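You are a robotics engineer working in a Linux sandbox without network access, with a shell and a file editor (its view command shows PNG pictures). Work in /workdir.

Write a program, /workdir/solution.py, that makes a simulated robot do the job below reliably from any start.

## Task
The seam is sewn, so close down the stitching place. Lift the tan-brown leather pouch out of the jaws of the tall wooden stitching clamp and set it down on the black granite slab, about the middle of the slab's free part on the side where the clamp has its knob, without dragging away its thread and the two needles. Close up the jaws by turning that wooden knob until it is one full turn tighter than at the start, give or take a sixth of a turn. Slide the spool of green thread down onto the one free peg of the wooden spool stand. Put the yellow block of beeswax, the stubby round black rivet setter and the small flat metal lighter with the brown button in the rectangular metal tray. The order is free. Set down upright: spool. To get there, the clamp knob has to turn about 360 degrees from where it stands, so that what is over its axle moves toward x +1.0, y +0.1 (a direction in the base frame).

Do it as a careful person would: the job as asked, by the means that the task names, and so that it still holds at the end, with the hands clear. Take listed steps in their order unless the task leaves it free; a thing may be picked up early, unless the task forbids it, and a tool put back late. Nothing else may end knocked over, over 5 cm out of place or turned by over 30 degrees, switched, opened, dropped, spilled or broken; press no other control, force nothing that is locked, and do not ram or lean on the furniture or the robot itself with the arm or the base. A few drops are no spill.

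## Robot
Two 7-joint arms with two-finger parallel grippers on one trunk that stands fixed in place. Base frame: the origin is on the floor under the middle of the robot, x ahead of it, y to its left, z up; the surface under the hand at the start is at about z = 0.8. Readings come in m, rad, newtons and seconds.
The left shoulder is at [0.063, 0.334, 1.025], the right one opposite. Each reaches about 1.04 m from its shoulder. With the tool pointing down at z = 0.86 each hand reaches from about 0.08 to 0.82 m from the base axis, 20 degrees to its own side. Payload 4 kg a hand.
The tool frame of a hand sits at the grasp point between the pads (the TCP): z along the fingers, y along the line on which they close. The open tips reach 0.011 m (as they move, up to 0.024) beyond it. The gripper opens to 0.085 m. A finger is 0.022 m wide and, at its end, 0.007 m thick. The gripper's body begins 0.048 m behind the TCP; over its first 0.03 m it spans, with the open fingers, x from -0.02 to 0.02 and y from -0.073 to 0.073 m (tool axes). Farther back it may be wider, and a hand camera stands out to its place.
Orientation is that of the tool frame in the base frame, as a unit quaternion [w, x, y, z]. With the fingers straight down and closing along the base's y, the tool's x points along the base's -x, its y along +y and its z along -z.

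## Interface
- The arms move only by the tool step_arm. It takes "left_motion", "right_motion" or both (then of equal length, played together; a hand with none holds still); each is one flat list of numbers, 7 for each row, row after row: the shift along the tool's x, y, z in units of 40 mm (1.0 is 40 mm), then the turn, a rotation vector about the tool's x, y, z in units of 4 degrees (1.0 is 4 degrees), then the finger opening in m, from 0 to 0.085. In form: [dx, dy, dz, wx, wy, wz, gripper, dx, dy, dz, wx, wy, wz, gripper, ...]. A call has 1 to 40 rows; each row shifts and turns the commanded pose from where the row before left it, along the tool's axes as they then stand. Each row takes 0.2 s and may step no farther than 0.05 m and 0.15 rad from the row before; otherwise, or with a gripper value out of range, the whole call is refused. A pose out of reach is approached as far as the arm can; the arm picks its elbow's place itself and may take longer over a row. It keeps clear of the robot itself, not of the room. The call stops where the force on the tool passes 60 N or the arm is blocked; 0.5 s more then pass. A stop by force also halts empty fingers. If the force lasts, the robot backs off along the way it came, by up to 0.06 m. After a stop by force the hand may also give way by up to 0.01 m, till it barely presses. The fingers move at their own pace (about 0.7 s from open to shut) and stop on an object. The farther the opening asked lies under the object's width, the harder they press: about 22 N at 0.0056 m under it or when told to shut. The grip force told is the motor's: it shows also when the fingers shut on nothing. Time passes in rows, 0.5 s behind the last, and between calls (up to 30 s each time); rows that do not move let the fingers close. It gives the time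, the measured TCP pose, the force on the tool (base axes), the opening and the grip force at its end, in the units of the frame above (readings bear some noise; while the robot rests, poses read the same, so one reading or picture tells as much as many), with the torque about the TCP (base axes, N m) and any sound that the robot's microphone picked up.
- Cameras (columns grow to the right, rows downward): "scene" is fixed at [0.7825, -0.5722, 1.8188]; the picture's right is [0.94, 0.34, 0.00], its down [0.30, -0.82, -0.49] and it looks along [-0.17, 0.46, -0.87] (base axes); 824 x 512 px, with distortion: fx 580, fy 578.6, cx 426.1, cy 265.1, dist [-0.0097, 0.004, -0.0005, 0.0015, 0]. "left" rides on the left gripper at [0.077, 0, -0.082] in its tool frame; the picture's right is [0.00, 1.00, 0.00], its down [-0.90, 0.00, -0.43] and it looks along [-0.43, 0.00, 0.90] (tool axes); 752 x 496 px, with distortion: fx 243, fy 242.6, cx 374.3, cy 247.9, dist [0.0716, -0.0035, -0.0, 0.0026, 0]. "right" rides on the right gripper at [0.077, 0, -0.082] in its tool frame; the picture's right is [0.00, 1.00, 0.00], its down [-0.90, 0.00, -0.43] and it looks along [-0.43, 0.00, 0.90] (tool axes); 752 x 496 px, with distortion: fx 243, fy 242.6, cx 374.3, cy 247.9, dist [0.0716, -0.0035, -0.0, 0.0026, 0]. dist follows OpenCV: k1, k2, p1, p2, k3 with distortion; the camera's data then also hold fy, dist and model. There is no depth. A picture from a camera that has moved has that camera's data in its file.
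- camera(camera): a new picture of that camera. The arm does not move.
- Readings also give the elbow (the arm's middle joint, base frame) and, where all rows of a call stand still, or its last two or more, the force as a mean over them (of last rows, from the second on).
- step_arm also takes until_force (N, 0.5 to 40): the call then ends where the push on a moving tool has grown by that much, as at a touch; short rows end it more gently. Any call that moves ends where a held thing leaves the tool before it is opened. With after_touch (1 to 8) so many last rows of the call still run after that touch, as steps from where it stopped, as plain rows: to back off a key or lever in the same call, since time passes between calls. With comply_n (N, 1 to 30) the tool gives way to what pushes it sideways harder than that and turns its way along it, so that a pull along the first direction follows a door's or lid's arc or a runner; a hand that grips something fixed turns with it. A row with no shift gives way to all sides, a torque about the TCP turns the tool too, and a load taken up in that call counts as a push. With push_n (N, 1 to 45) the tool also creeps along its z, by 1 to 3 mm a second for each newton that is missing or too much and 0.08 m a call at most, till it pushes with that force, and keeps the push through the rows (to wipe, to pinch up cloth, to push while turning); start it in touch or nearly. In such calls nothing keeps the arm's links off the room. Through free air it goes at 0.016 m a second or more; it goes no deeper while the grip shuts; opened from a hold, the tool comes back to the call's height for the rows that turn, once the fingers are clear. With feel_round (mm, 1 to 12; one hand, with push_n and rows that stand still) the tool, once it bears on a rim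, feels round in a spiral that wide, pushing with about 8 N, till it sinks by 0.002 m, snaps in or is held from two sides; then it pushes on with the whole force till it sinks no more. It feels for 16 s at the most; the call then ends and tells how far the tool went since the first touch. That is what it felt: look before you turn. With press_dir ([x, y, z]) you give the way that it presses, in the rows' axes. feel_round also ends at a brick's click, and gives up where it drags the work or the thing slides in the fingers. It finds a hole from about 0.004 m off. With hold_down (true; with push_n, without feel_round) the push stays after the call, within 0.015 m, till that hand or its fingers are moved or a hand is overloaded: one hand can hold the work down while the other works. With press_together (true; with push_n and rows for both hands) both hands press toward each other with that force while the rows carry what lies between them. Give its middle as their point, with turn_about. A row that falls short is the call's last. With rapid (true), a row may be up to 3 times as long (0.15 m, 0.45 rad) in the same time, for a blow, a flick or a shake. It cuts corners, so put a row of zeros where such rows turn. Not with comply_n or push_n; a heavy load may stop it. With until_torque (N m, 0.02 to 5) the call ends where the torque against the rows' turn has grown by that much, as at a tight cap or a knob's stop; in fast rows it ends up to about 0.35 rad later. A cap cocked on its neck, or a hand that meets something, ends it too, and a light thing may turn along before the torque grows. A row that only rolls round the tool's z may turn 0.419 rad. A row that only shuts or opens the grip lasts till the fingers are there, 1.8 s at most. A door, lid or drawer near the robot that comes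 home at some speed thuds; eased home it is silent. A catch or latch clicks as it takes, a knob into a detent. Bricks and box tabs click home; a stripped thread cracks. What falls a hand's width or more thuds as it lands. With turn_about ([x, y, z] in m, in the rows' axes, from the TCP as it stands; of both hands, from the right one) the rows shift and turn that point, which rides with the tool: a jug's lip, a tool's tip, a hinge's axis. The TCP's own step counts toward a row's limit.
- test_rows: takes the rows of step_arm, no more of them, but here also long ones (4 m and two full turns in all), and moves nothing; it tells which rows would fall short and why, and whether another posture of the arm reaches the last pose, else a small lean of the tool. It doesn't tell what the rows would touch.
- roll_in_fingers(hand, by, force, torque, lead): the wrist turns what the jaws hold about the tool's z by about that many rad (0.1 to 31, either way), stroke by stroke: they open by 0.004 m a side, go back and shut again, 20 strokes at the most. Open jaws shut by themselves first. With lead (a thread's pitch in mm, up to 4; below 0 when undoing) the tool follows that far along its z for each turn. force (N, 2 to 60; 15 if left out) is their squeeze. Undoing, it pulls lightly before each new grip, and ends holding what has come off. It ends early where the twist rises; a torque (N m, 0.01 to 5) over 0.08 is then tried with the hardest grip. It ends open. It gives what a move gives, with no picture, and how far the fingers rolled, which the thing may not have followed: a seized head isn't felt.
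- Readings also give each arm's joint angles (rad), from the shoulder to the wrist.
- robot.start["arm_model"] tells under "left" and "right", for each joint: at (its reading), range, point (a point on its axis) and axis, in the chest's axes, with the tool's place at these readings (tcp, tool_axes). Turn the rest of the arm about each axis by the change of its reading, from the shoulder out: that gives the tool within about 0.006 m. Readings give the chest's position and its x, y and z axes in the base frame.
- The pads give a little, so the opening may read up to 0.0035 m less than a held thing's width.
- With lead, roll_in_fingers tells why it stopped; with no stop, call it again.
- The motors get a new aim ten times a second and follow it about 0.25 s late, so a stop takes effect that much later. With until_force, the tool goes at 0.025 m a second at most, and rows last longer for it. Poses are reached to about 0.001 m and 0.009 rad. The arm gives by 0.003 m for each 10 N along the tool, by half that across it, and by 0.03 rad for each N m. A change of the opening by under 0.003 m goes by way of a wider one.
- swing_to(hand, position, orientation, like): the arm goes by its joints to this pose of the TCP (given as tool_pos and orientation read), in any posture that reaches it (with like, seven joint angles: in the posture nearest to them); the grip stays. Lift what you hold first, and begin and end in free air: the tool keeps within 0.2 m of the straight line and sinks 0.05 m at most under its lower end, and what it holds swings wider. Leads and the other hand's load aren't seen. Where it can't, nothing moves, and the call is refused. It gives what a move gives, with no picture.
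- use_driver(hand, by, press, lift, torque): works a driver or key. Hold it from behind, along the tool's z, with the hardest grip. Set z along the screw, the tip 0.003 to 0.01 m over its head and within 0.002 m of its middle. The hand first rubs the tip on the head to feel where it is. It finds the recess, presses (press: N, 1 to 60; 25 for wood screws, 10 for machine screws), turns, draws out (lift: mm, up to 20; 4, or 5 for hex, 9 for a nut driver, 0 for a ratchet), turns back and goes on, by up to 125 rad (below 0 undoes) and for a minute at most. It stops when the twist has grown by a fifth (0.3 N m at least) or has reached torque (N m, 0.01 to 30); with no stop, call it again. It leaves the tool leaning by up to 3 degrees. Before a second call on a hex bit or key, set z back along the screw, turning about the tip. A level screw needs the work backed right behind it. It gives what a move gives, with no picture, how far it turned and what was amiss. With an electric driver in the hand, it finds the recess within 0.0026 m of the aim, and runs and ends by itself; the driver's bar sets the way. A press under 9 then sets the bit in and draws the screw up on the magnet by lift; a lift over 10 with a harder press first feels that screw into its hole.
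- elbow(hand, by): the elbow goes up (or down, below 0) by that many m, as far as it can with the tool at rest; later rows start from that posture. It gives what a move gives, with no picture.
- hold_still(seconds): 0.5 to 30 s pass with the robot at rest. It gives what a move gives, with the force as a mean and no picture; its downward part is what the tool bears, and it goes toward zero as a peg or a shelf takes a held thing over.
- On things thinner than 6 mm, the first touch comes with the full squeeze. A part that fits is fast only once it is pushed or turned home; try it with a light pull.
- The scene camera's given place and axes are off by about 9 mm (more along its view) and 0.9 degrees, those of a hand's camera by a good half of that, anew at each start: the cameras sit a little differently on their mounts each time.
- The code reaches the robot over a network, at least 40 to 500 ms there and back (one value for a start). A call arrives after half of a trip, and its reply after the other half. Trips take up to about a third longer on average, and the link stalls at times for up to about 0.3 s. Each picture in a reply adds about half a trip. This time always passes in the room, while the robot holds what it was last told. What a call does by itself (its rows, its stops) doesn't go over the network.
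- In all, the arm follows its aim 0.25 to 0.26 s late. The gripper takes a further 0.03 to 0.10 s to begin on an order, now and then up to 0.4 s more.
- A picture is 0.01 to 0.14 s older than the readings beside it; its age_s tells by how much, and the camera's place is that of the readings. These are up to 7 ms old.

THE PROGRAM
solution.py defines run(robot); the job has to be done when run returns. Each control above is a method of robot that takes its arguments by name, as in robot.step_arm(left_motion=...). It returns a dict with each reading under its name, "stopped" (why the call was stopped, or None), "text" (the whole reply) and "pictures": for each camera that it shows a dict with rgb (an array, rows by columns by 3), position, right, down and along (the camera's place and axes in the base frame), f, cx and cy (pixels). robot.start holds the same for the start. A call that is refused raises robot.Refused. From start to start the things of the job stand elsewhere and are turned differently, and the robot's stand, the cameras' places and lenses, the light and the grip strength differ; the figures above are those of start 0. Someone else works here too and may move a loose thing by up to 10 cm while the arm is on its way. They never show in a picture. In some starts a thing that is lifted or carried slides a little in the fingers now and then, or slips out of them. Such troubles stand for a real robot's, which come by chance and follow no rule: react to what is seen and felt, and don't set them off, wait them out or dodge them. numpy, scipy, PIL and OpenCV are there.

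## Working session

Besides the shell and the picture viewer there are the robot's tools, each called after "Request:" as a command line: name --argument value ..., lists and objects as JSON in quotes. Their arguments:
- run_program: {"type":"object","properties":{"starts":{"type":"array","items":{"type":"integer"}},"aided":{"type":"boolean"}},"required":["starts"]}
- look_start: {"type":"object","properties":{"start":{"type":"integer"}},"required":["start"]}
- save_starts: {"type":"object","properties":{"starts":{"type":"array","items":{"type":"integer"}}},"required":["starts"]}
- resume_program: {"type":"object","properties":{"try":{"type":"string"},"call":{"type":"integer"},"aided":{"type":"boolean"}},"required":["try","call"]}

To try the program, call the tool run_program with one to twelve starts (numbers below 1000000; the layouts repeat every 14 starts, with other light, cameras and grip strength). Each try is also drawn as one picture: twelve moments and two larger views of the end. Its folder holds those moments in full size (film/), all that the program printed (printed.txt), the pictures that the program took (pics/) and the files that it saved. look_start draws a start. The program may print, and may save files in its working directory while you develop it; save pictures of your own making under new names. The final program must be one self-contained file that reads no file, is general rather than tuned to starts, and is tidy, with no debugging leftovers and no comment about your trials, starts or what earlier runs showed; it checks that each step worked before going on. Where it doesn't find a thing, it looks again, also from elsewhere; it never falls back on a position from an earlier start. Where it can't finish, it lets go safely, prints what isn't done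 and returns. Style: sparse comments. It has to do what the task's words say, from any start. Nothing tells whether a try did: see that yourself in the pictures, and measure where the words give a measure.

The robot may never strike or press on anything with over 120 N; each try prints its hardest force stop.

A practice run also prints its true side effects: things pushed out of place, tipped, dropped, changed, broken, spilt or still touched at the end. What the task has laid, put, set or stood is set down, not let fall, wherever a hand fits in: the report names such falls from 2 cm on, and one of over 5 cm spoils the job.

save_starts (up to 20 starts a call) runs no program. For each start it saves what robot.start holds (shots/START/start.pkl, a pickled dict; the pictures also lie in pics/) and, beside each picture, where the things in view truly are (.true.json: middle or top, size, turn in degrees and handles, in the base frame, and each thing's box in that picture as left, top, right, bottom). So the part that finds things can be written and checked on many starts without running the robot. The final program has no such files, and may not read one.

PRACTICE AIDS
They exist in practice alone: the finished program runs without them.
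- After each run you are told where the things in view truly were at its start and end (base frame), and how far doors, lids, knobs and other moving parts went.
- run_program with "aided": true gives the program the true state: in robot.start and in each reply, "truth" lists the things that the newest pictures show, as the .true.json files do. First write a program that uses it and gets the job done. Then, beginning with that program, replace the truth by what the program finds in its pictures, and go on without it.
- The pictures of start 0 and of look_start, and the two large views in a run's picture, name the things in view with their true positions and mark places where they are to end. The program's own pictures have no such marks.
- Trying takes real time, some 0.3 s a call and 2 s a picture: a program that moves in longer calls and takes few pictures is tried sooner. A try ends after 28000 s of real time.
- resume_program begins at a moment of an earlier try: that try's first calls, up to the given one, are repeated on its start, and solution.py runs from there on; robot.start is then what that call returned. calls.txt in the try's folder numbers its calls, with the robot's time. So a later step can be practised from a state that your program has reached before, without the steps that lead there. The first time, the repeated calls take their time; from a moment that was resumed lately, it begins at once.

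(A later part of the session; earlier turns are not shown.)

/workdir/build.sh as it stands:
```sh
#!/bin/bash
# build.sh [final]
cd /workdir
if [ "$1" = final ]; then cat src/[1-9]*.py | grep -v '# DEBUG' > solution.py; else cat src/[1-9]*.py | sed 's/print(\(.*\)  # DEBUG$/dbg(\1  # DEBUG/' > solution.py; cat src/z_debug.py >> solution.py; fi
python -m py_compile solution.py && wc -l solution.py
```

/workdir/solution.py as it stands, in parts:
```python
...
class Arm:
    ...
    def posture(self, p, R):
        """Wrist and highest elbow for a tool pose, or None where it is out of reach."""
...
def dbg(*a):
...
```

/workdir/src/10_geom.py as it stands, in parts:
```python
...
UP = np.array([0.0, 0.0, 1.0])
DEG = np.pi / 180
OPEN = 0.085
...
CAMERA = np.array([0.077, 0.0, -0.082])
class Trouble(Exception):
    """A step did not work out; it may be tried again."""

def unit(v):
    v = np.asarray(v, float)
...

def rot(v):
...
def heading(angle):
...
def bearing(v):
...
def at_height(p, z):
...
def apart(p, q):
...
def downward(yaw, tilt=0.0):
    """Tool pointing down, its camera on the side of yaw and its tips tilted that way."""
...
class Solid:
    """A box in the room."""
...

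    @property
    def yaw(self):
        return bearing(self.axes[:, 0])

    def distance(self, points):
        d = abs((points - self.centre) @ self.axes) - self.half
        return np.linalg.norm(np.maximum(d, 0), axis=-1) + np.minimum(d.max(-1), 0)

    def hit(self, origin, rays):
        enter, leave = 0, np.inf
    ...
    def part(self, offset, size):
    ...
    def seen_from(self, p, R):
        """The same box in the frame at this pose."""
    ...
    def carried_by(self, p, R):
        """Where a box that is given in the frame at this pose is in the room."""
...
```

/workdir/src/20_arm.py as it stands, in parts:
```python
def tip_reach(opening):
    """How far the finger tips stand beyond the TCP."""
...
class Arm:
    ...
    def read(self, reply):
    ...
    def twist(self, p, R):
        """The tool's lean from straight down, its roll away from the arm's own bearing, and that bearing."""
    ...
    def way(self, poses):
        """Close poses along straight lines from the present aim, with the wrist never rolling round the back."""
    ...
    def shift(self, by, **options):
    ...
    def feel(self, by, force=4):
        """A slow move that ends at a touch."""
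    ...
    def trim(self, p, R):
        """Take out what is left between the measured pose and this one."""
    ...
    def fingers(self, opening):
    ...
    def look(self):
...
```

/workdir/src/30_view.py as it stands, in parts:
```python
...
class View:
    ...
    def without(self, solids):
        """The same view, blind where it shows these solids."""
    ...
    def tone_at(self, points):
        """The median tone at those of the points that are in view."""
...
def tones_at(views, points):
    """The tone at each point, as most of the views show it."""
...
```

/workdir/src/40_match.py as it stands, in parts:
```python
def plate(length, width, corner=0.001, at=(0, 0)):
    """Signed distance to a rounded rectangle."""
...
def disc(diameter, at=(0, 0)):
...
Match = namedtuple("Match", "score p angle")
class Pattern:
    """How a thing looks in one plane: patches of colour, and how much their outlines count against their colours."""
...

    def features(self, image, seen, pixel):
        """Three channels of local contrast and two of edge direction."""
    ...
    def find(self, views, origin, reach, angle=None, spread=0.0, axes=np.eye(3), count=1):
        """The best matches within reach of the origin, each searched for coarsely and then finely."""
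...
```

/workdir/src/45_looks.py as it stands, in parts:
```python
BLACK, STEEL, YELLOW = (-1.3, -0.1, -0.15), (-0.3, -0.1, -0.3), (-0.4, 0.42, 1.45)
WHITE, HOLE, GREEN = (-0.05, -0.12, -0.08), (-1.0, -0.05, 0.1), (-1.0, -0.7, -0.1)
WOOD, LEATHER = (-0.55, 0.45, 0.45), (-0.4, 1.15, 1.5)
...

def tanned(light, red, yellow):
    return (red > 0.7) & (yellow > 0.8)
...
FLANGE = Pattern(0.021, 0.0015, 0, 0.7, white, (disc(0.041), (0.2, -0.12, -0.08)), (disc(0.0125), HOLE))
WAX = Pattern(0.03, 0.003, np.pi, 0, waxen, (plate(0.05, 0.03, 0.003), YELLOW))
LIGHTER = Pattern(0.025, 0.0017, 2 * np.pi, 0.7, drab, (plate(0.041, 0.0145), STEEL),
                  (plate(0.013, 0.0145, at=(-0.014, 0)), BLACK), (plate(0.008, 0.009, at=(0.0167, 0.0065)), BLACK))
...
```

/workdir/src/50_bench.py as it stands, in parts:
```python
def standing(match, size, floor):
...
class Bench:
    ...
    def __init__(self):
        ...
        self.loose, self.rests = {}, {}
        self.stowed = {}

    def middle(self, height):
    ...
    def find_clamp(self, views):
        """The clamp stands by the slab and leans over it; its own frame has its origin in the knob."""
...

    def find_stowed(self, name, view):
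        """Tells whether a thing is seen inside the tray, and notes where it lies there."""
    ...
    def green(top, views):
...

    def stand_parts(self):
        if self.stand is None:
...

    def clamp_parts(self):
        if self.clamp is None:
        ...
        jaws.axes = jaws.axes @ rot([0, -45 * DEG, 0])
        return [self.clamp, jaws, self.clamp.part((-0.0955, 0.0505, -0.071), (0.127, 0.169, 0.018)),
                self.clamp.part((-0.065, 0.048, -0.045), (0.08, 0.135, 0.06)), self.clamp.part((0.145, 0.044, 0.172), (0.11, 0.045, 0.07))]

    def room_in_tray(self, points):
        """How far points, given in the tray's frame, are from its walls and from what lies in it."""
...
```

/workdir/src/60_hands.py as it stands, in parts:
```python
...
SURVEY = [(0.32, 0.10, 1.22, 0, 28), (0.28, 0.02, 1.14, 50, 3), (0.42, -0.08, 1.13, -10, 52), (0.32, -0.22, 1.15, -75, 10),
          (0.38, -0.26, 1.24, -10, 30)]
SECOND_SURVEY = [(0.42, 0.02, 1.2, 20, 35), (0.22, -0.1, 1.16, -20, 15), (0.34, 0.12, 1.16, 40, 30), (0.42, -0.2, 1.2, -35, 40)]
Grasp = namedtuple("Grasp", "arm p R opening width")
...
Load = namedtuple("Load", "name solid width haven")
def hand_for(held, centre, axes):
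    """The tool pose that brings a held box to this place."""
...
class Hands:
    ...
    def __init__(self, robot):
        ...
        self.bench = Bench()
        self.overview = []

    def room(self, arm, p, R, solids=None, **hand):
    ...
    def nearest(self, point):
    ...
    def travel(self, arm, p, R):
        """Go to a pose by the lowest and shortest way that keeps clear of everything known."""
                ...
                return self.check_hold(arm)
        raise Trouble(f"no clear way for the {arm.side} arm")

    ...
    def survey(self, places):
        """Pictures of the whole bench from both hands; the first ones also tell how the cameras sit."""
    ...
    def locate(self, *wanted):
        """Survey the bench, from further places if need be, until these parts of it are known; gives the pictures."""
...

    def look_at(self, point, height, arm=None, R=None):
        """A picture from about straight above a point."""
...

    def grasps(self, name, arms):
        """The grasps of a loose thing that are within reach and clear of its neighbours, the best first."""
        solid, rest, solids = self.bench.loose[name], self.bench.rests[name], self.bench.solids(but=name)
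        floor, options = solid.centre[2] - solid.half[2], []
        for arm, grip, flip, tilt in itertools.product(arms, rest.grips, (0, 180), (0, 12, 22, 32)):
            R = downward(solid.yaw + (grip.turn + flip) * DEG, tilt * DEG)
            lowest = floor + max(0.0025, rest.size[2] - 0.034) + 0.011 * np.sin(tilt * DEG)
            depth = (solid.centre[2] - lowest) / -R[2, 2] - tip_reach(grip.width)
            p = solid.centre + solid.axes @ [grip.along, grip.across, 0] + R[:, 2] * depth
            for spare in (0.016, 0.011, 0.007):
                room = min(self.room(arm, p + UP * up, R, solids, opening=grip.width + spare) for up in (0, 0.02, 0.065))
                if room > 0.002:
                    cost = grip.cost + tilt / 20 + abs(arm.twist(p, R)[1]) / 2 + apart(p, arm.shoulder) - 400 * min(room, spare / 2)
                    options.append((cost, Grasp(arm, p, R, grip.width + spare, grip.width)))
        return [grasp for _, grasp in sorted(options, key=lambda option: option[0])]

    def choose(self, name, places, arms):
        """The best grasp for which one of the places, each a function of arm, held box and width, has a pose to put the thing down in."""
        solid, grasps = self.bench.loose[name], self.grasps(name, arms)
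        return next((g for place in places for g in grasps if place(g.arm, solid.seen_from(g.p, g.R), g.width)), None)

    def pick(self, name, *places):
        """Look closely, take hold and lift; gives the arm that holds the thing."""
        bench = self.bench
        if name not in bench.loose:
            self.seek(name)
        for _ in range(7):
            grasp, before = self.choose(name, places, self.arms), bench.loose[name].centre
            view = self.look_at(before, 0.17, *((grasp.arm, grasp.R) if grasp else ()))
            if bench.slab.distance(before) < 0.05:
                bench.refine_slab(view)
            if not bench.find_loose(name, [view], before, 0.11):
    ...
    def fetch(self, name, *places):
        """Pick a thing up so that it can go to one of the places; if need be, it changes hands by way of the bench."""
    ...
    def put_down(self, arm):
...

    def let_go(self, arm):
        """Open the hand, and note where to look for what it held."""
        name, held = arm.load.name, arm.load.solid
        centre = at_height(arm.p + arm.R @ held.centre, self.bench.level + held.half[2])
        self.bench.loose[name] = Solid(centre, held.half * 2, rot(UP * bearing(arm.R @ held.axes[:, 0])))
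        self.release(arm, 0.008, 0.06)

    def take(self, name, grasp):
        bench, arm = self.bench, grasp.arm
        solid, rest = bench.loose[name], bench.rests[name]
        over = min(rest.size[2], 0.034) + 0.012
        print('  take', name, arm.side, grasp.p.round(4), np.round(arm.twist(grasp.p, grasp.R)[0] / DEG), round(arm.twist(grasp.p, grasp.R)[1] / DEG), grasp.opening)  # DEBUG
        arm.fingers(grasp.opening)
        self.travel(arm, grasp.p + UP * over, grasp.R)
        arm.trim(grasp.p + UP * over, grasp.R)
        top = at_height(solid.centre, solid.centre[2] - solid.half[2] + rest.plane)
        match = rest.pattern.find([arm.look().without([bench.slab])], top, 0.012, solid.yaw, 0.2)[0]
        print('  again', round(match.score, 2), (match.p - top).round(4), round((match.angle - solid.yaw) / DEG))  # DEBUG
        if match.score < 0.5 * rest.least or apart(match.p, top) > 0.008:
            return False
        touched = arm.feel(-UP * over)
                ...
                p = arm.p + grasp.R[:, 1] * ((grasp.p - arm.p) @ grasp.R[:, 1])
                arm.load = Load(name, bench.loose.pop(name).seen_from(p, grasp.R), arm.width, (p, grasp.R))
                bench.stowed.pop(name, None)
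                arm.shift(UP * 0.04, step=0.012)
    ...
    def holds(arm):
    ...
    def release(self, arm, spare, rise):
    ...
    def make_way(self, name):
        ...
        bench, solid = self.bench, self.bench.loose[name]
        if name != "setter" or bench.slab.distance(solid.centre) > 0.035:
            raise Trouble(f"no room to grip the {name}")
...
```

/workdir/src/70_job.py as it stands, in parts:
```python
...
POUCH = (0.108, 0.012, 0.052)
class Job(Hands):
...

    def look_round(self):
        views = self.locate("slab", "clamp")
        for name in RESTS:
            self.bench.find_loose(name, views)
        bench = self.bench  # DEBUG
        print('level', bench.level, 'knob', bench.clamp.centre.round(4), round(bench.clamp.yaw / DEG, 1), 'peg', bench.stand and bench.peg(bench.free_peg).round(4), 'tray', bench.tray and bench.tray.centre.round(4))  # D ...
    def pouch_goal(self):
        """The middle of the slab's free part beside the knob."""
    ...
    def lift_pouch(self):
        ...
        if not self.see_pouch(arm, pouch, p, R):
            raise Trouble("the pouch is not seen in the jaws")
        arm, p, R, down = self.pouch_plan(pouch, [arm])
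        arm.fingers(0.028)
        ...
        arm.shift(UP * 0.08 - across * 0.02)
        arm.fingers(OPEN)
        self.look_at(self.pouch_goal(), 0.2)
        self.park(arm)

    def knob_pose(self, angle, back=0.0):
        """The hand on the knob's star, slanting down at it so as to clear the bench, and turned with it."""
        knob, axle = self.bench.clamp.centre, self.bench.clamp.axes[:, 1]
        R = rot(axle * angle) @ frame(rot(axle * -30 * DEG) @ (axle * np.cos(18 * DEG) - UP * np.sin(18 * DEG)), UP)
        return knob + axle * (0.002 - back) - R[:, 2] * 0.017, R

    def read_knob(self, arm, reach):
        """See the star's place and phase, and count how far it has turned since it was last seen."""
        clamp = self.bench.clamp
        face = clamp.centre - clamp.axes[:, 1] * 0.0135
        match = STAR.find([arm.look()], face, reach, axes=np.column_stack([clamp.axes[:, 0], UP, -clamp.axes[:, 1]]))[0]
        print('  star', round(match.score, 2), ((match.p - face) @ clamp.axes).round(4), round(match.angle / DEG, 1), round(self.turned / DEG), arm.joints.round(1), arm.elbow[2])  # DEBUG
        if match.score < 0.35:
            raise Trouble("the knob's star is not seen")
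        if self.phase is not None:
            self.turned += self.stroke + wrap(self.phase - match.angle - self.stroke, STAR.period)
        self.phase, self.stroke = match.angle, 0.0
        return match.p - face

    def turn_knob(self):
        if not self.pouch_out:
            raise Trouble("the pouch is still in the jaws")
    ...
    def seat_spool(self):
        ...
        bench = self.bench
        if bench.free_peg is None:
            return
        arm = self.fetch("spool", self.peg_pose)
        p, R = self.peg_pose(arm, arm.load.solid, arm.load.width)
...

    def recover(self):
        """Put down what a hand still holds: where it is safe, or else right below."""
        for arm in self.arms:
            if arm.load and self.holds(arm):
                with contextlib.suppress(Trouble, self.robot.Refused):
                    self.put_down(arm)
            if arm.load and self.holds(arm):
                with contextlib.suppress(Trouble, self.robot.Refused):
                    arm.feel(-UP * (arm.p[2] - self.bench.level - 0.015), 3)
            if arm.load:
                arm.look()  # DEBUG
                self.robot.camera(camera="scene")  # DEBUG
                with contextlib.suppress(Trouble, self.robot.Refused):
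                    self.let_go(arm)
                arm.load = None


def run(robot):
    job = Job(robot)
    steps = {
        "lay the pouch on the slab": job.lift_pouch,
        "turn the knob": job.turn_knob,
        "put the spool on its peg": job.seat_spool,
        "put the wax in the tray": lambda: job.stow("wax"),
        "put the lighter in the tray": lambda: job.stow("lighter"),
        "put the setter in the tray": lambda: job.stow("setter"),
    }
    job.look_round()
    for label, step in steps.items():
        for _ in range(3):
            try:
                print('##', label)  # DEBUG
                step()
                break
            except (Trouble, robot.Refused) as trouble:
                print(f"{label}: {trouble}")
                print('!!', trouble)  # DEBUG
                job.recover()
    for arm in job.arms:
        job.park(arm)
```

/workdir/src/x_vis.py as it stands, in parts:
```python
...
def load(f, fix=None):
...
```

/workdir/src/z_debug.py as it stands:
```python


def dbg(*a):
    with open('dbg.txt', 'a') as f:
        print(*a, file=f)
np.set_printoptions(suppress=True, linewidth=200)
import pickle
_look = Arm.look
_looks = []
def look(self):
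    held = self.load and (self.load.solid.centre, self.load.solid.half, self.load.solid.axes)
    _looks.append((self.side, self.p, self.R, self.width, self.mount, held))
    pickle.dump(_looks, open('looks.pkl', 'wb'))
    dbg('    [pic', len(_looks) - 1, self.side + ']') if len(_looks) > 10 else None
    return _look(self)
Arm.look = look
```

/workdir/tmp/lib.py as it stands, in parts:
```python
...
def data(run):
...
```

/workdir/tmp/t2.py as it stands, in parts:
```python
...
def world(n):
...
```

View /workdir/tmp/b.png

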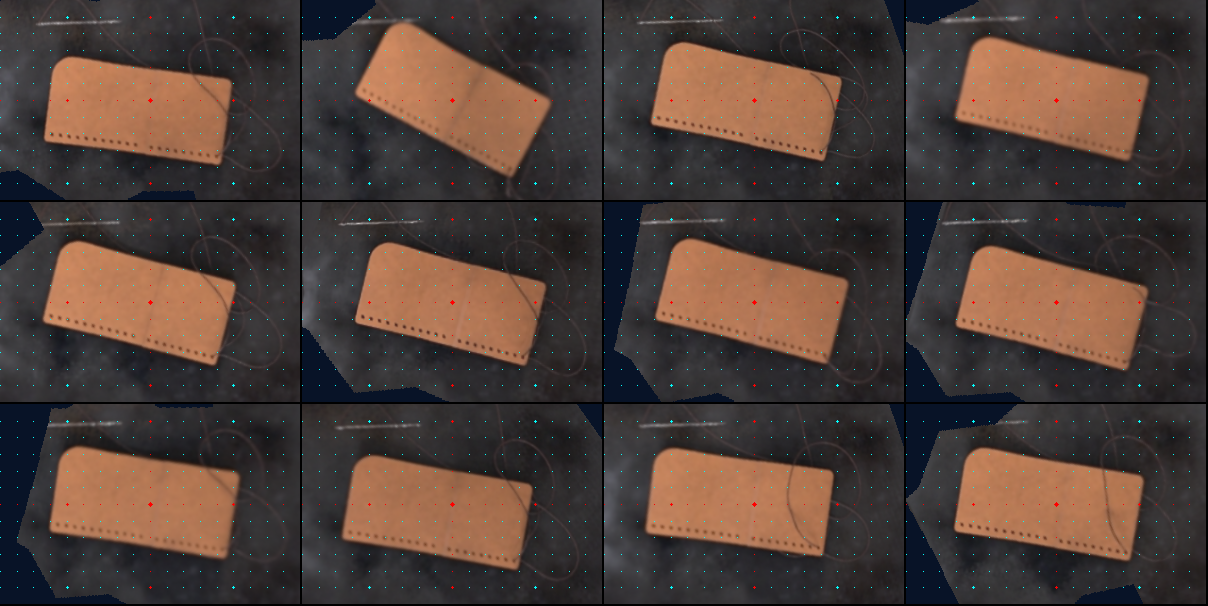

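View /workdir/tmp/a.png

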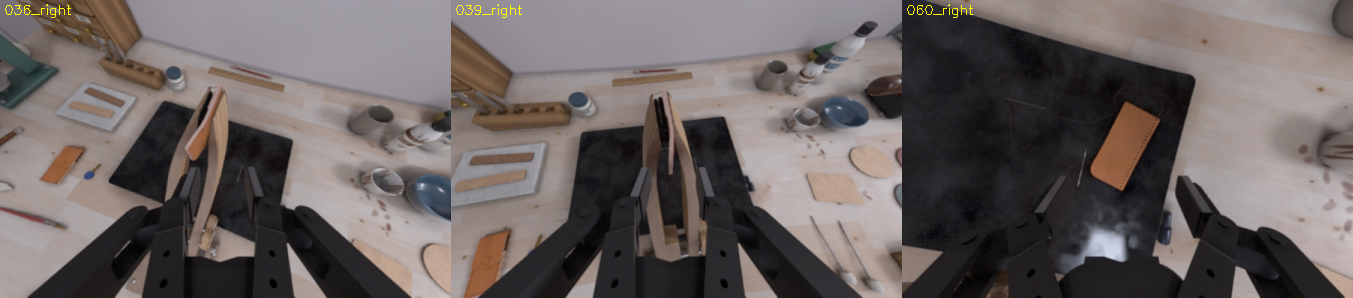

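```bash
cd /workdir && cat > tmp/e.py <<'E'
exec(open('tmp/sub.py').read())
sub('10_geom.py','''def unit(v):''','''class NoWay(Trouble):
    """No route was found, and nothing has moved."""


def unit(v):''')
# looks
sub('45_looks.py','''def tanned(''','''def green(light, red, yellow):
    return (red < -0.3) & (light < -0.4)


def tanned(''')
cut('45_looks.py','LIGHTER = ',None,'''WAX_EDGE = Pattern(0.027, 0.003, np.pi, 0, waxen, (plate(0.05, 0.018, 0.003), YELLOW))
WAX_END = Pattern(0.018, 0.002, np.pi, 0, waxen, (plate(0.03, 0.018, 0.003), YELLOW))
LIGHTERS = {side: Pattern(0.025, 0.0017, 2 * np.pi, 0.7, drab, (plate(0.041, 0.0145), STEEL),
                          (plate(0.013, 0.0145, at=(-0.014, 0)), BLACK), (plate(0.008, 0.009, at=(0.0167, 0.0065 * side)), BLACK))
            for side in (1, -1)}
SETTER = Pattern(0.025, 0.002, 2 * np.pi, 0.4, black, (plate(0.044, 0.012), BLACK), (plate(0.025, 0.0195, at=(-0.0105, 0)), BLACK))
BARREL = Pattern(0.031, 0.002, np.pi, 0.4, None, (plate(0.047, 0.041), WHITE), (plate(0.039, 0.041), (0, 0, 0)), (plate(0.039, 0.036), GREEN))
FLAT_POUCH = Pattern(0.06, 0.003, np.pi, 1, tanned, (plate(0.107, 0.052, 0.003), LEATHER))
STAR = Pattern(0.031, 0.0012, 72 * DEG, 1, None, (star, WOOD), (disc(0.0205), BLACK))
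SEAM = Pattern(0.05, 0.001, 2 * np.pi, 1, None, (bent_strip, WOOD))

# One way for a loose thing to lie: its pattern and that pattern's height, the score that counts as found, its size and its grips.
Rest = namedtuple("Rest", "pattern plane least size grips")
Grip = namedtuple("Grip", "width turn along across cost tilts", defaults=(0, 0, 0, 0, (0, 12, 22, 32)))
TOPPLED = Rest(BARREL, 0.022, 0.5, (0.047, 0.041, 0.041), [Grip(0.04, tilts=(-35, -28))])
# The first is the usual way; the others are looked for only after a fall.
RESTS = {
    "setter": [Rest(SETTER, 0.01, 0.6, (0.044, 0.0195, 0.0195),
                    [Grip(0.0195, along=-0.007)] + [Grip(0.044, 90, across=k, cost=1) for k in (0, 0.004, -0.004)])],
    "lighter": [Rest(pattern, 0.011, 0.5, (0.042, 0.02, 0.013), [Grip(0.0145, along=-0.004), Grip(0.042, 90, across=-0.003 * side, cost=9)])
                for side, pattern in LIGHTERS.items()],
    "wax": [Rest(WAX, 0.013, 0.55, (0.05, 0.03, 0.018), [Grip(0.03), Grip(0.05, 90, cost=3)]),
            Rest(WAX_EDGE, 0.025, 0.55, (0.05, 0.018, 0.03), [Grip(0.018), Grip(0.05, 90, cost=3)]),
            Rest(WAX_END, 0.045, 0.55, (0.03, 0.018, 0.05), [Grip(0.018), Grip(0.03, 90)])],
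    "spool": [Rest(FLANGE, 0.047, 0.58, (0.041, 0.041, 0.047), [Grip(0.041, turn) for turn in range(0, 180, 15)]), TOPPLED],
    "pouch": [Rest(FLAT_POUCH, 0.009, 0.5, (0.108, 0.052, 0.012), [Grip(0.052)])],
}
''')
sub('40_match.py','''    def features(self''','''    def outlined(self):
        """For use against a ground that is not the bench's."""
        return Pattern(self.radius, self.grain, self.period, 1 if self.outline else 0, self.colour, *self.patches)

    def features(self''')
# bench
sub('50_bench.py','''        self.stowed = {}
''','''        self.stowed, self.fallen = {}, set()
''')
cut('50_bench.py','    def find_stowed','    def stand_parts','''    def ways_to_lie(self, name):
        return RESTS[name] if name in self.fallen else RESTS[name][:1]

    def find_stowed(self, name, view):
        """Tells whether a thing is seen inside the tray, and notes where it lies there."""
        tray, floor, laid = self.tray, self.level + 0.004, self.stowed.get(name)
        others = [solid for other, solid in self.stowed.items() if other != name]
        for rest in self.ways_to_lie(name):
            for match in rest.pattern.outlined().find([view], at_height(tray.centre, floor + rest.plane), 0.055, count=4):
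                solid = standing(match, rest.size, floor).seen_from(tray.centre, tray.axes)
                least = rest.least + (-0.08 if laid and apart(laid.centre, solid.centre) < 0.012 else 0.05)
                inside = (abs(solid.centre[:2]) < tray.half[:2] - 0.009).all()
                print('  in tray', name, round(match.score, 2), solid.centre[:2].round(3))  # DEBUG
                if match.score > least and inside and all(other.distance(solid.centre) > 0 for other in others):
                    self.stowed[name] = solid
                    self.loose.pop(name, None)
                    return True
        return False

    def floor_at(self, p):
        """The height of what a thing would lie on at this place."""
        beneath = filter(None, [self.slab, self.stand, self.clamp and self.foot()])
        return max([self.level] + [solid.top for solid in beneath if solid.distance(at_height(p, solid.centre[2])) < 0])

    def hiding(self, name, floor):
        """The known things that might be taken for a loose one on this floor."""
        known = [self.slab if floor < self.level + 0.02 else None, self.tray] + self.stand_parts()[1:]
        return list(filter(None, known)) + [solid for other, solid in self.loose.items() if other != name]

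    def find_loose(self, name, views, near=None, reach=0.6):
        found = []
        for floor in (self.level, self.slab.top)[:1 + (name in self.fallen)]:
            masked = [view.without(self.hiding(name, floor)) for view in views]
            for rest in self.ways_to_lie(name):
                pattern = rest.pattern if floor == self.level else rest.pattern.outlined()
                for match in pattern.find(masked, at_height(self.middle(0) if near is None else near, floor + rest.plane), reach, count=3):
                    rise = self.floor_at(match.p) - floor
                    if 0 < rise < 0.02:
                        match = pattern.outlined().find(masked, match.p + UP * rise, 0.012)[0]
                    if 0 <= rise < 0.02:
                        found.append((match.score - rest.least, match, rest))
        print('  find', name, [(round(m.score, 2), m.p.round(4).tolist(), round(m.angle / DEG), RESTS[name].index(r)) for _, m, r in sorted(found, key=lambda f: -f[0])[:2]])  # DEBUG
        for margin, match, rest in sorted(found, key=lambda f: -f[0]):
            if margin > 0 and self.is_the(name, match, rest, views):
                self.loose[name], self.rests[name] = standing(match, rest.size, match.p[2] - rest.plane), rest
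                return True
        return False

    def is_the(self, name, match, rest, views):
        """Tell a thing from others of its kind: the pouch by its place, the spool by its thread."""
        if name == "pouch":
            return self.slab.distance(match.p) < 0.045
        if rest is TOPPLED:
            return green(*tones_at(views, match.p[None] + UP * 0.015)[0])
        return name != "spool" or len(views) == 1 or any(
            green(*view.tone_at(match.p + unit(at_height(view.p - match.p, 0)) * 0.017 - np.outer([0.022, 0.028, 0.034], UP)))
            for view in views)

''')
sub('50_bench.py','''    def clamp_parts(self):''','''    def foot(self):
        return self.clamp.part((-0.0955, 0.0505, -0.0715), (0.127, 0.169, 0.017))

    def clamp_parts(self):''')
cut('50_bench.py','        return [self.clamp, jaws, self.clamp.part(','    def room_in_tray','''        return [self.clamp, jaws, self.foot(), self.clamp.part((-0.065, 0.048, -0.045), (0.08, 0.135, 0.06)),
                self.clamp.part((0.145, 0.044, 0.172), (0.11, 0.045, 0.07))]

''')
sub('10_geom.py','''    def distance(self, points):''','''    @property
    def top(self):
        return self.centre[2] + self.half[2]

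    @property
    def bottom(self):
        return self.centre[2] - self.half[2]

    def distance(self, points):''')
# hands
sub('60_hands.py','''        self.overview = []
''','''        self.overview, self.tried = [], []
''')
sub('60_hands.py','''        raise Trouble(f"no clear way for the {arm.side} arm")''','''        print('  noway', arm.side, p0, [np.round(np.array(x) / DEG) for x in arm.twist(p0, R0)], p, [np.round(np.array(x) / DEG) for x in arm.twist(p, R)], needed, np.round([self.room(arm, *pose, solids, load=load) for pose in arm.way([(p, R)])], 3))  # DEBUG
        raise NoWay(f"no clear way for the {arm.side} arm")''')
cut('60_hands.py','    def look_at','    def grasps','''    def lookouts(self, point, height, arms, R):
        for back, extra, arm in itertools.product((0, 0.04, 0.1), (0, 0.03, 0.07), arms):
            out = bearing(point - arm.shoulder)
            leans = [downward(out + turn * DEG, tilt * DEG) for tilt in (10, 25, 0, 40) for turn in (0, 45, -45, 90, -90)]
            for axes in ([] if R is None else [R]) + leans:
                p = point + UP * (height + extra) - heading(out) * back - axes @ CAMERA
                if self.room(arm, p, axes) > 0.015:
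                    yield arm, p, axes

    def look_at(self, point, height, arm=None, R=None):
        """A picture from about straight above a point."""
        for arm, p, axes in itertools.islice(self.lookouts(point, height, [arm] if arm else self.nearest(point), R), 8):
            with contextlib.suppress(NoWay):
                self.travel(arm, p, axes)
                return arm.look()
        raise Trouble("no place to look from")

    def seek(self, name):
        """Look for a loose thing near where it was, then all over the bench."""
        bench = self.bench
        near = bench.loose.pop(name, None)
        if near and bench.find_loose(name, [self.look_at(near.centre, 0.3)], near.centre, 0.22):
            return
        for places in (SURVEY, SECOND_SURVEY):
            if bench.find_loose(name, self.survey(places)):
                return
            bench.fallen.add(name)
        raise Trouble(f"the {name} is nowhere to be seen")

''')
cut('60_hands.py','    def grasps','    def pick','''    def grasps(self, name, arms):
        """The grasps of a loose thing that are within reach and clear of its neighbours, the best first."""
        solid, rest, solids = self.bench.loose[name], self.bench.rests[name], self.bench.solids(but=name)
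        options = []
        for arm, grip, flip in itertools.product(arms, rest.grips, (0, 180)):
            for tilt in np.array(grip.tilts) * DEG:
                R = downward(solid.yaw + (grip.turn + flip) * DEG, tilt)
                lowest = solid.bottom + max(0.0025, rest.size[2] - 0.034) + 0.011 * np.sin(abs(tilt))
                depth = (solid.centre[2] - lowest) / -R[2, 2] - tip_reach(grip.width)
                p = solid.centre + solid.axes @ [grip.along, grip.across, 0] + R[:, 2] * depth
                tries = sum(key == (name, arm) and np.trace(R.T @ before) > 2.95 for key, before in self.tried)
                cost = grip.cost + 2.9 * abs(tilt) + abs(arm.twist(p, R)[1]) / 2 + apart(p, arm.shoulder) + 2 * tries
                for spare in (0.016, 0.011, 0.007):
                    room = min(self.room(arm, p + UP * up, R, solids, opening=grip.width + spare) for up in (0, 0.02, 0.065))
                    if room > 0.002:
                        options.append((cost - 400 * min(room, spare / 2), Grasp(arm, p, R, grip.width + spare, grip.width)))
        return [grasp for _, grasp in sorted(options, key=lambda option: option[0])]

    def held_box(self, name, p, R):
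        """A loose thing in the frame of a hand at this pose, with its z the way that is to end up."""
        held = self.bench.loose[name].seen_from(p, R)
        if self.bench.rests[name] is TOPPLED:
            return Solid(held.centre, held.half[::-1] * 2, rot([0, -90 * DEG, 0]) @ held.axes)
        return held

    def choose(self, name, places, arms):
        """The best grasp for which one of the places, each a function of arm, held box and width, has a pose to put the thing down in."""
        grasps = self.grasps(name, arms)
        return next((g for place in places for g in grasps if place(g.arm, self.held_box(name, g.p, g.R), g.width)), None)

''')
sub('60_hands.py','''            if bench.slab.distance(before) < 0.05:
''','''            if bench.slab.distance(before) < 0.05 and bench.floor_at(before) == bench.level:
''')
sub('60_hands.py','''view = self.look_at(before, 0.17, *((grasp.arm, grasp.R) if grasp else ()))''','''view = self.look_at(before, 0.17, grasp and grasp.arm, grasp.R if grasp and bench.rests[name] is not TOPPLED else None)''')
cut('60_hands.py','    def let_go','        print(\'  again','''    def let_go(self, arm):
        """Open the hand, and note where to look for what it held."""
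        bench, name, held = self.bench, arm.load.name, arm.load.solid.carried_by(arm.p, arm.R)
        rest = bench.rests[name] = RESTS[name][0]
        bench.loose[name] = standing(Match(1, held.centre, held.yaw), rest.size, bench.floor_at(held.centre))
        self.release(arm, 0.008, 0.06)

    def take(self, name, grasp):
        bench, arm = self.bench, grasp.arm
        solid, rest = bench.loose[name], bench.rests[name]
        over = min(rest.size[2], 0.034) + 0.012
        self.tried.append(((name, arm), grasp.R))
        print('  take', name, arm.side, grasp.p.round(4), np.round(arm.twist(grasp.p, grasp.R)[0] / DEG), round(arm.twist(grasp.p, grasp.R)[1] / DEG), grasp.opening)  # DEBUG
        arm.fingers(grasp.opening)
        self.travel(arm, grasp.p + UP * over, grasp.R)
        arm.trim(grasp.p + UP * over, grasp.R)
        top = at_height(solid.centre, solid.bottom + rest.plane)
        pattern = rest.pattern if solid.bottom < bench.level + 0.005 else rest.pattern.outlined()
        match = pattern.find([arm.look().without(bench.hiding(name, solid.bottom))], top, 0.012, solid.yaw, 0.2)[0]
''')
sub('60_hands.py','''                arm.load = Load(name, bench.loose.pop(name).seen_from(p, grasp.R), arm.width, (p, grasp.R))
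''','''                arm.load = Load(name, self.held_box(name, p, grasp.R), arm.width, (p, grasp.R))
                del bench.loose[name]
''')
sub('60_hands.py','''        if name != "setter" or bench.slab.distance(solid.centre) > 0.035:''','''        if name != "setter" or not 0.005 < bench.slab.distance(at_height(solid.centre, bench.level + 0.01)) < 0.035:''')
# job
cut('70_job.py','    def look_round','        bench = self.bench  # DEBUG','''    def look_round(self):
        views = self.locate("slab", "clamp")
        for name in ("setter", "lighter", "wax", "spool"):
            self.bench.find_loose(name, views)
''')
sub('70_job.py','''            raise Trouble("the pouch is not seen in the jaws")
''','''            return self.bench.find_clamp(self.survey(SURVEY))
''')
cut('70_job.py','''        arm.fingers(OPEN)
        self.look_at(self.pouch_goal(), 0.2)''','    def knob_pose','''        arm.fingers(OPEN)

    def slab_pose(self, arm, held, width):
        """The flat pouch at its place on the slab, lying along the clamp."""
        centre = self.pouch_goal() + UP * held.half[2]
        poses = [hand_for(held, centre, rot(UP * turn * DEG) @ self.bench.clamp.axes) for turn in (0, 180, 25, 205, -25, 155)]
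        return next(((p, R) for p, R in poses if min(self.room(arm, p + UP * up, R, opening=width + 0.01) for up in (0.005, 0.06)) > 0.002), None)

    def lay_pouch(self):
        bench = self.bench
        if not self.pouch_out:
            self.lift_pouch()
        bench.fallen.add("pouch")
        bench.loose["pouch"] = Solid(self.pouch_goal(), POUCH, np.eye(3))
        for _ in range(3):
            self.seek("pouch")
            self.pouch_out = True
            if apart(bench.loose["pouch"].centre, self.pouch_goal()) < 0.03:
                return
            arm = self.fetch("pouch", self.slab_pose)
            arm.load = arm.load._replace(haven=self.slab_pose(arm, arm.load.solid, arm.load.width))
            self.put_down(arm)
        raise Trouble("the pouch does not stay at its place")

''')
sub('70_job.py','''            raise Trouble("the knob's star is not seen")''','''            arm.shift(-clamp.axes[:, 1] * 0.04)
            self.bench.find_clamp(self.survey(SURVEY))
            raise Trouble("the knob's star is not seen")''')
sub('70_job.py','''        if bench.free_peg is None:
            return
''','''        if bench.free_peg is None and "spool" in bench.loose:
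            bench.stand = None
            raise Trouble("no free peg is seen")
        if bench.free_peg is None:
            return
''')
cut('70_job.py','    def recover',None,'''    def recover(self):
        """Put down what a hand still holds: where it is safe, or else right below."""
        for arm in self.arms:
            if arm.load and self.holds(arm):
                with contextlib.suppress(Trouble, self.robot.Refused):
                    self.put_down(arm)
            if arm.load:
                self.bench.fallen.add(arm.load.name)
                with contextlib.suppress(Trouble, self.robot.Refused):
                    if self.holds(arm):
                        arm.feel(-UP * (arm.p[2] - self.bench.level - 0.015), 3)
                with contextlib.suppress(Trouble, self.robot.Refused):
                    self.let_go(arm)
                arm.load = None

    def attempt(self, label, step, *arguments):
        """Try a step until it has worked, and tell whether it has."""
        for _ in range(4):
            try:
                print('##', label)  # DEBUG
                step(*arguments)
                return True
            except Exception as trouble:
                print(f"While trying to {label}: {trouble}")
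                print('!!', repr(trouble), '' if isinstance(trouble, Trouble) else __import__('traceback').format_exc())  # DEBUG
                self.recover()
        print(f"Not done: {label}")
        return False


def run(robot):
    job = Job(robot)
    if job.attempt("find the clamp and the slab", job.look_round):
        job.attempt("lay the pouch on the slab", job.lay_pouch)
        job.attempt("turn the knob", job.turn_knob)
        job.attempt("put the spool on its peg", job.seat_spool)
        for name in ("wax", "lighter", "setter"):
            job.attempt(f"put the {name} in the tray", job.stow, name)
    else:
        print("Not done: the whole job")
    for arm in job.arms:
        job.attempt(f"draw the {arm.side} hand back", job.park, arm)
''')
E
python tmp/e.py && ./build.sh && cat > tmp/t11.py <<'E'
__name__='x'
exec(open('tmp/t2.py').read())
print=real
for run,v,g,K in pickle.load(open('tmp/pouch.pkl','rb')):
    job=world(int(run.split('start')[1])%14); b=job.bench; b.fallen={'pouch'}
    t=time.time(); b.find_loose('pouch',[v],g,0.22); print(run,time.time()-t)
for n in (0,3,6,11):
    d,V=data(RUNS[n]); b=world(n).bench; b.fallen=set(RESTS); b.loose={}
    for k in RESTS:
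        t=time.time(); b.find_loose(k,d['survey']); print(round(time.time()-t),end='')
        b.loose={}
E
python tmp/t11.py 2>&1 | cut -c1-150
```

```text
1414 solution.py
  find pouch [(0.99, [0.9512, -0.1296, 0.8391], -8, 0), (0.31, [1.0125, -0.1362, 0.8391], -6, 0)]
011_start42 1.6393260955810547
  find pouch [(1.01, [0.9102, 0.0272, 0.8402], -28, 0), (0.29, [0.9563, 0.0025, 0.8402], -29, 0)]
011_start43 1.7326123714447021
  find pouch [(1.01, [0.8063, -0.0722, 0.8395], -12, 0), (0.28, [0.8576, -0.0837, 0.8395], -14, 0)]
011_start44 1.737837314605713
  find pouch [(0.98, [0.8572, -0.1227, 0.8389], -13, 0), (0.31, [0.9089, -0.137, 0.8389], -16, 0)]
011_start45 1.682565450668335
  find pouch [(1.01, [0.8046, 0.1278, 0.8391], -14, 0), (0.26, [0.8645, 0.1181, 0.8391], -5, 0)]
011_start47 1.8430752754211426
  find pouch [(1.0, [0.8588, 0.1751, 0.8389], -14, 0), (0.31, [0.9171, 0.1614, 0.8389], -12, 0)]
011_start48 1.737295389175415
  find pouch [(1.0, [0.8575, 0.1773, 0.8393], -15, 0), (0.3, [0.9086, 0.163, 0.8393], -16, 0)]
011_start49 1.7553293704986572
  find pouch [(1.01, [0.8565, 0.0736, 0.8401], -15, 0), (0.29, [0.9085, 0.0596, 0.8401], -14, 0)]
011_start51 1.7817060947418213
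  find pouch [(0.98, [0.8554, 0.1276, 0.8386], -9, 0), (0.35, [0.9137, 0.1197, 0.8386], -6, 0)]
011_start52 1.631378173828125
  find pouch [(0.99, [0.8015, 0.2227, 0.839], -10, 0), (0.29, [0.8602, 0.2127, 0.839], -9, 0)]
011_start53 1.6168689727783203
  find pouch [(1.0, [0.802, -0.0733, 0.8392], -8, 0), (0.3, [0.8541, -0.0799, 0.8392], -7, 0)]
011_start54 1.5965628623962402
  find pouch [(1.0, [0.8552, 0.0756, 0.8391], -10, 0), (0.33, [0.9138, 0.0682, 0.8391], -5, 0)]
011_start55 1.6065826416015625
  find setter [(0.65, [0.8575, -0.2131, 0.8101], 4, 0), (0.57, [0.2004, -0.4414, 0.8101], 90, 0)]
12  find lighter [(0.59, [0.6365, -0.2439, 0.8111], 190, 0), (0.45, [0.637, -0.2448, 0.8111], -165, 1)]
31  find wax [(0.86, [0.6479, 0.2245, 0.8131], 97, 0), (0.59, [0.6484, 0.224, 0.8251], 97, 1)]
11  find spool [(0.75, [0.5441, 0.3501, 0.8471], 0, 0), (0.42, [1.0103, 0.2429, 0.8521], -3, 1)]
13  find pouch [(0.96, [0.7648, 0.4207, 0.8091], 6, 0), (0.31, [0.8155, 0.4254, 0.8091], 5, 0)]
6  find setter [(0.72, [0.7557, -0.2131, 0.8099], 3, 0), (0.51, [0.4783, -0.0262, 0.8099], 82, 0)]
11  find lighter [(0.68, [0.4774, -0.027, 0.8109], -101, 0), (0.53, [0.4789, -0.0271, 0.8109], -95, 1)]
38  find wax [(0.83, [0.4196, 0.22, 0.8129], 87, 0), (0.5, [0.4239, 0.2196, 0.8249], -91, 1)]
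15  find spool [(0.74, [0.4371, 0.1134, 0.8469], 0, 0), (0.4, [0.0112, 0.4348, 0.8219], 0, 1)]
15  find pouch [(0.96, [0.6646, 0.4197, 0.8089], 6, 0), (0.26, [0.7165, 0.4253, 0.8089], 4, 0)]
6  find setter [(0.72, [0.7557, 0.0878, 0.8099], 4, 0), (0.5, [0.4622, -0.1366, 0.8099], -154, 0)]
10  find lighter [(0.6, [0.4635, -0.1411, 0.8109], 12, 0), (0.5, [0.462, -0.1367, 0.8109], 27, 1)]
30  find wax [(0.81, [0.5874, 0.5521, 0.8129], 12, 0), (0.65, [0.5833, 0.549, 0.8249], 12, 1)]
11  find spool [(0.62, [0.4519, 0.6711, 0.8469], 0, 0), (0.4, [0.0092, -0.4368, 0.8219], 0, 1)]
12  find pouch [(0.29, [0.6634, 0.706, 0.8089], -7, 0), (0.17, [1.0442, 0.4914, 0.8089], 29, 0)]
5  find setter [(0.74, [0.7063, 0.137, 0.81], 4, 0), (0.44, [0.5282, 0.1305, 0.81], -13, 0)]
9  find lighter [(0.57, [0.5288, 0.1302, 0.811], 163, 0), (0.43, [0.5282, 0.1245, 0.811], 187, 1)]
28  find wax [(0.73, [0.7084, 0.6608, 0.813], -9, 0), (0.6, [0.7034, 0.6593, 0.825], -12, 1)]
10  find spool [(0.79, [0.3887, 0.4458, 0.847], 0, 0), (0.35, [1.1025, -0.2004, 0.822], 92, 1)]
12  find pouch [(0.28, [1.156, 0.4734, 0.809], 12, 0), (0.2, [1.0975, 0.4624, 0.809], 10, 0)]
5
```

```bash
cd /workdir && sed -i 's/return self.slab.distance(match.p) < 0.045/return self.slab.distance(match.p) < 0.1/' src/50_bench.py && cat > src/z_drop.py <<'E'


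import random
_path = Arm.path
_dropped = set()
def path(self, poses, **o):
    if self.load and self.load.name not in _dropped and len(poses) > 4 and not o.get('until_force'):
        _dropped.add(self.load.name)
        k = random.randint(1, len(poses) - 3)
        _path(self, poses[:k])
        p, R = self.aim
        tilt = random.choice((0, 50)) * (self.load.name != 'pouch')
        dbg('  DROP', self.load.name, p.round(3), tilt)
        rest = poses[k:k + 2]
        if tilt:
            R2 = downward(bearing(R[:, 0]), tilt * DEG)
            if self.posture(p, R2):
                _path(self, [(p, R2)]); rest = [(p, R2)] * 3
        self.grip = 0.08
        _path(self, rest)
        self.fingers(0)
        raise Trouble('the held thing left the tool')
    return _path(self, poses, **o)
Arm.path = path
E
./build.sh && cat src/z_drop.py >> solution.py
```

```text
1414 solution.py
```

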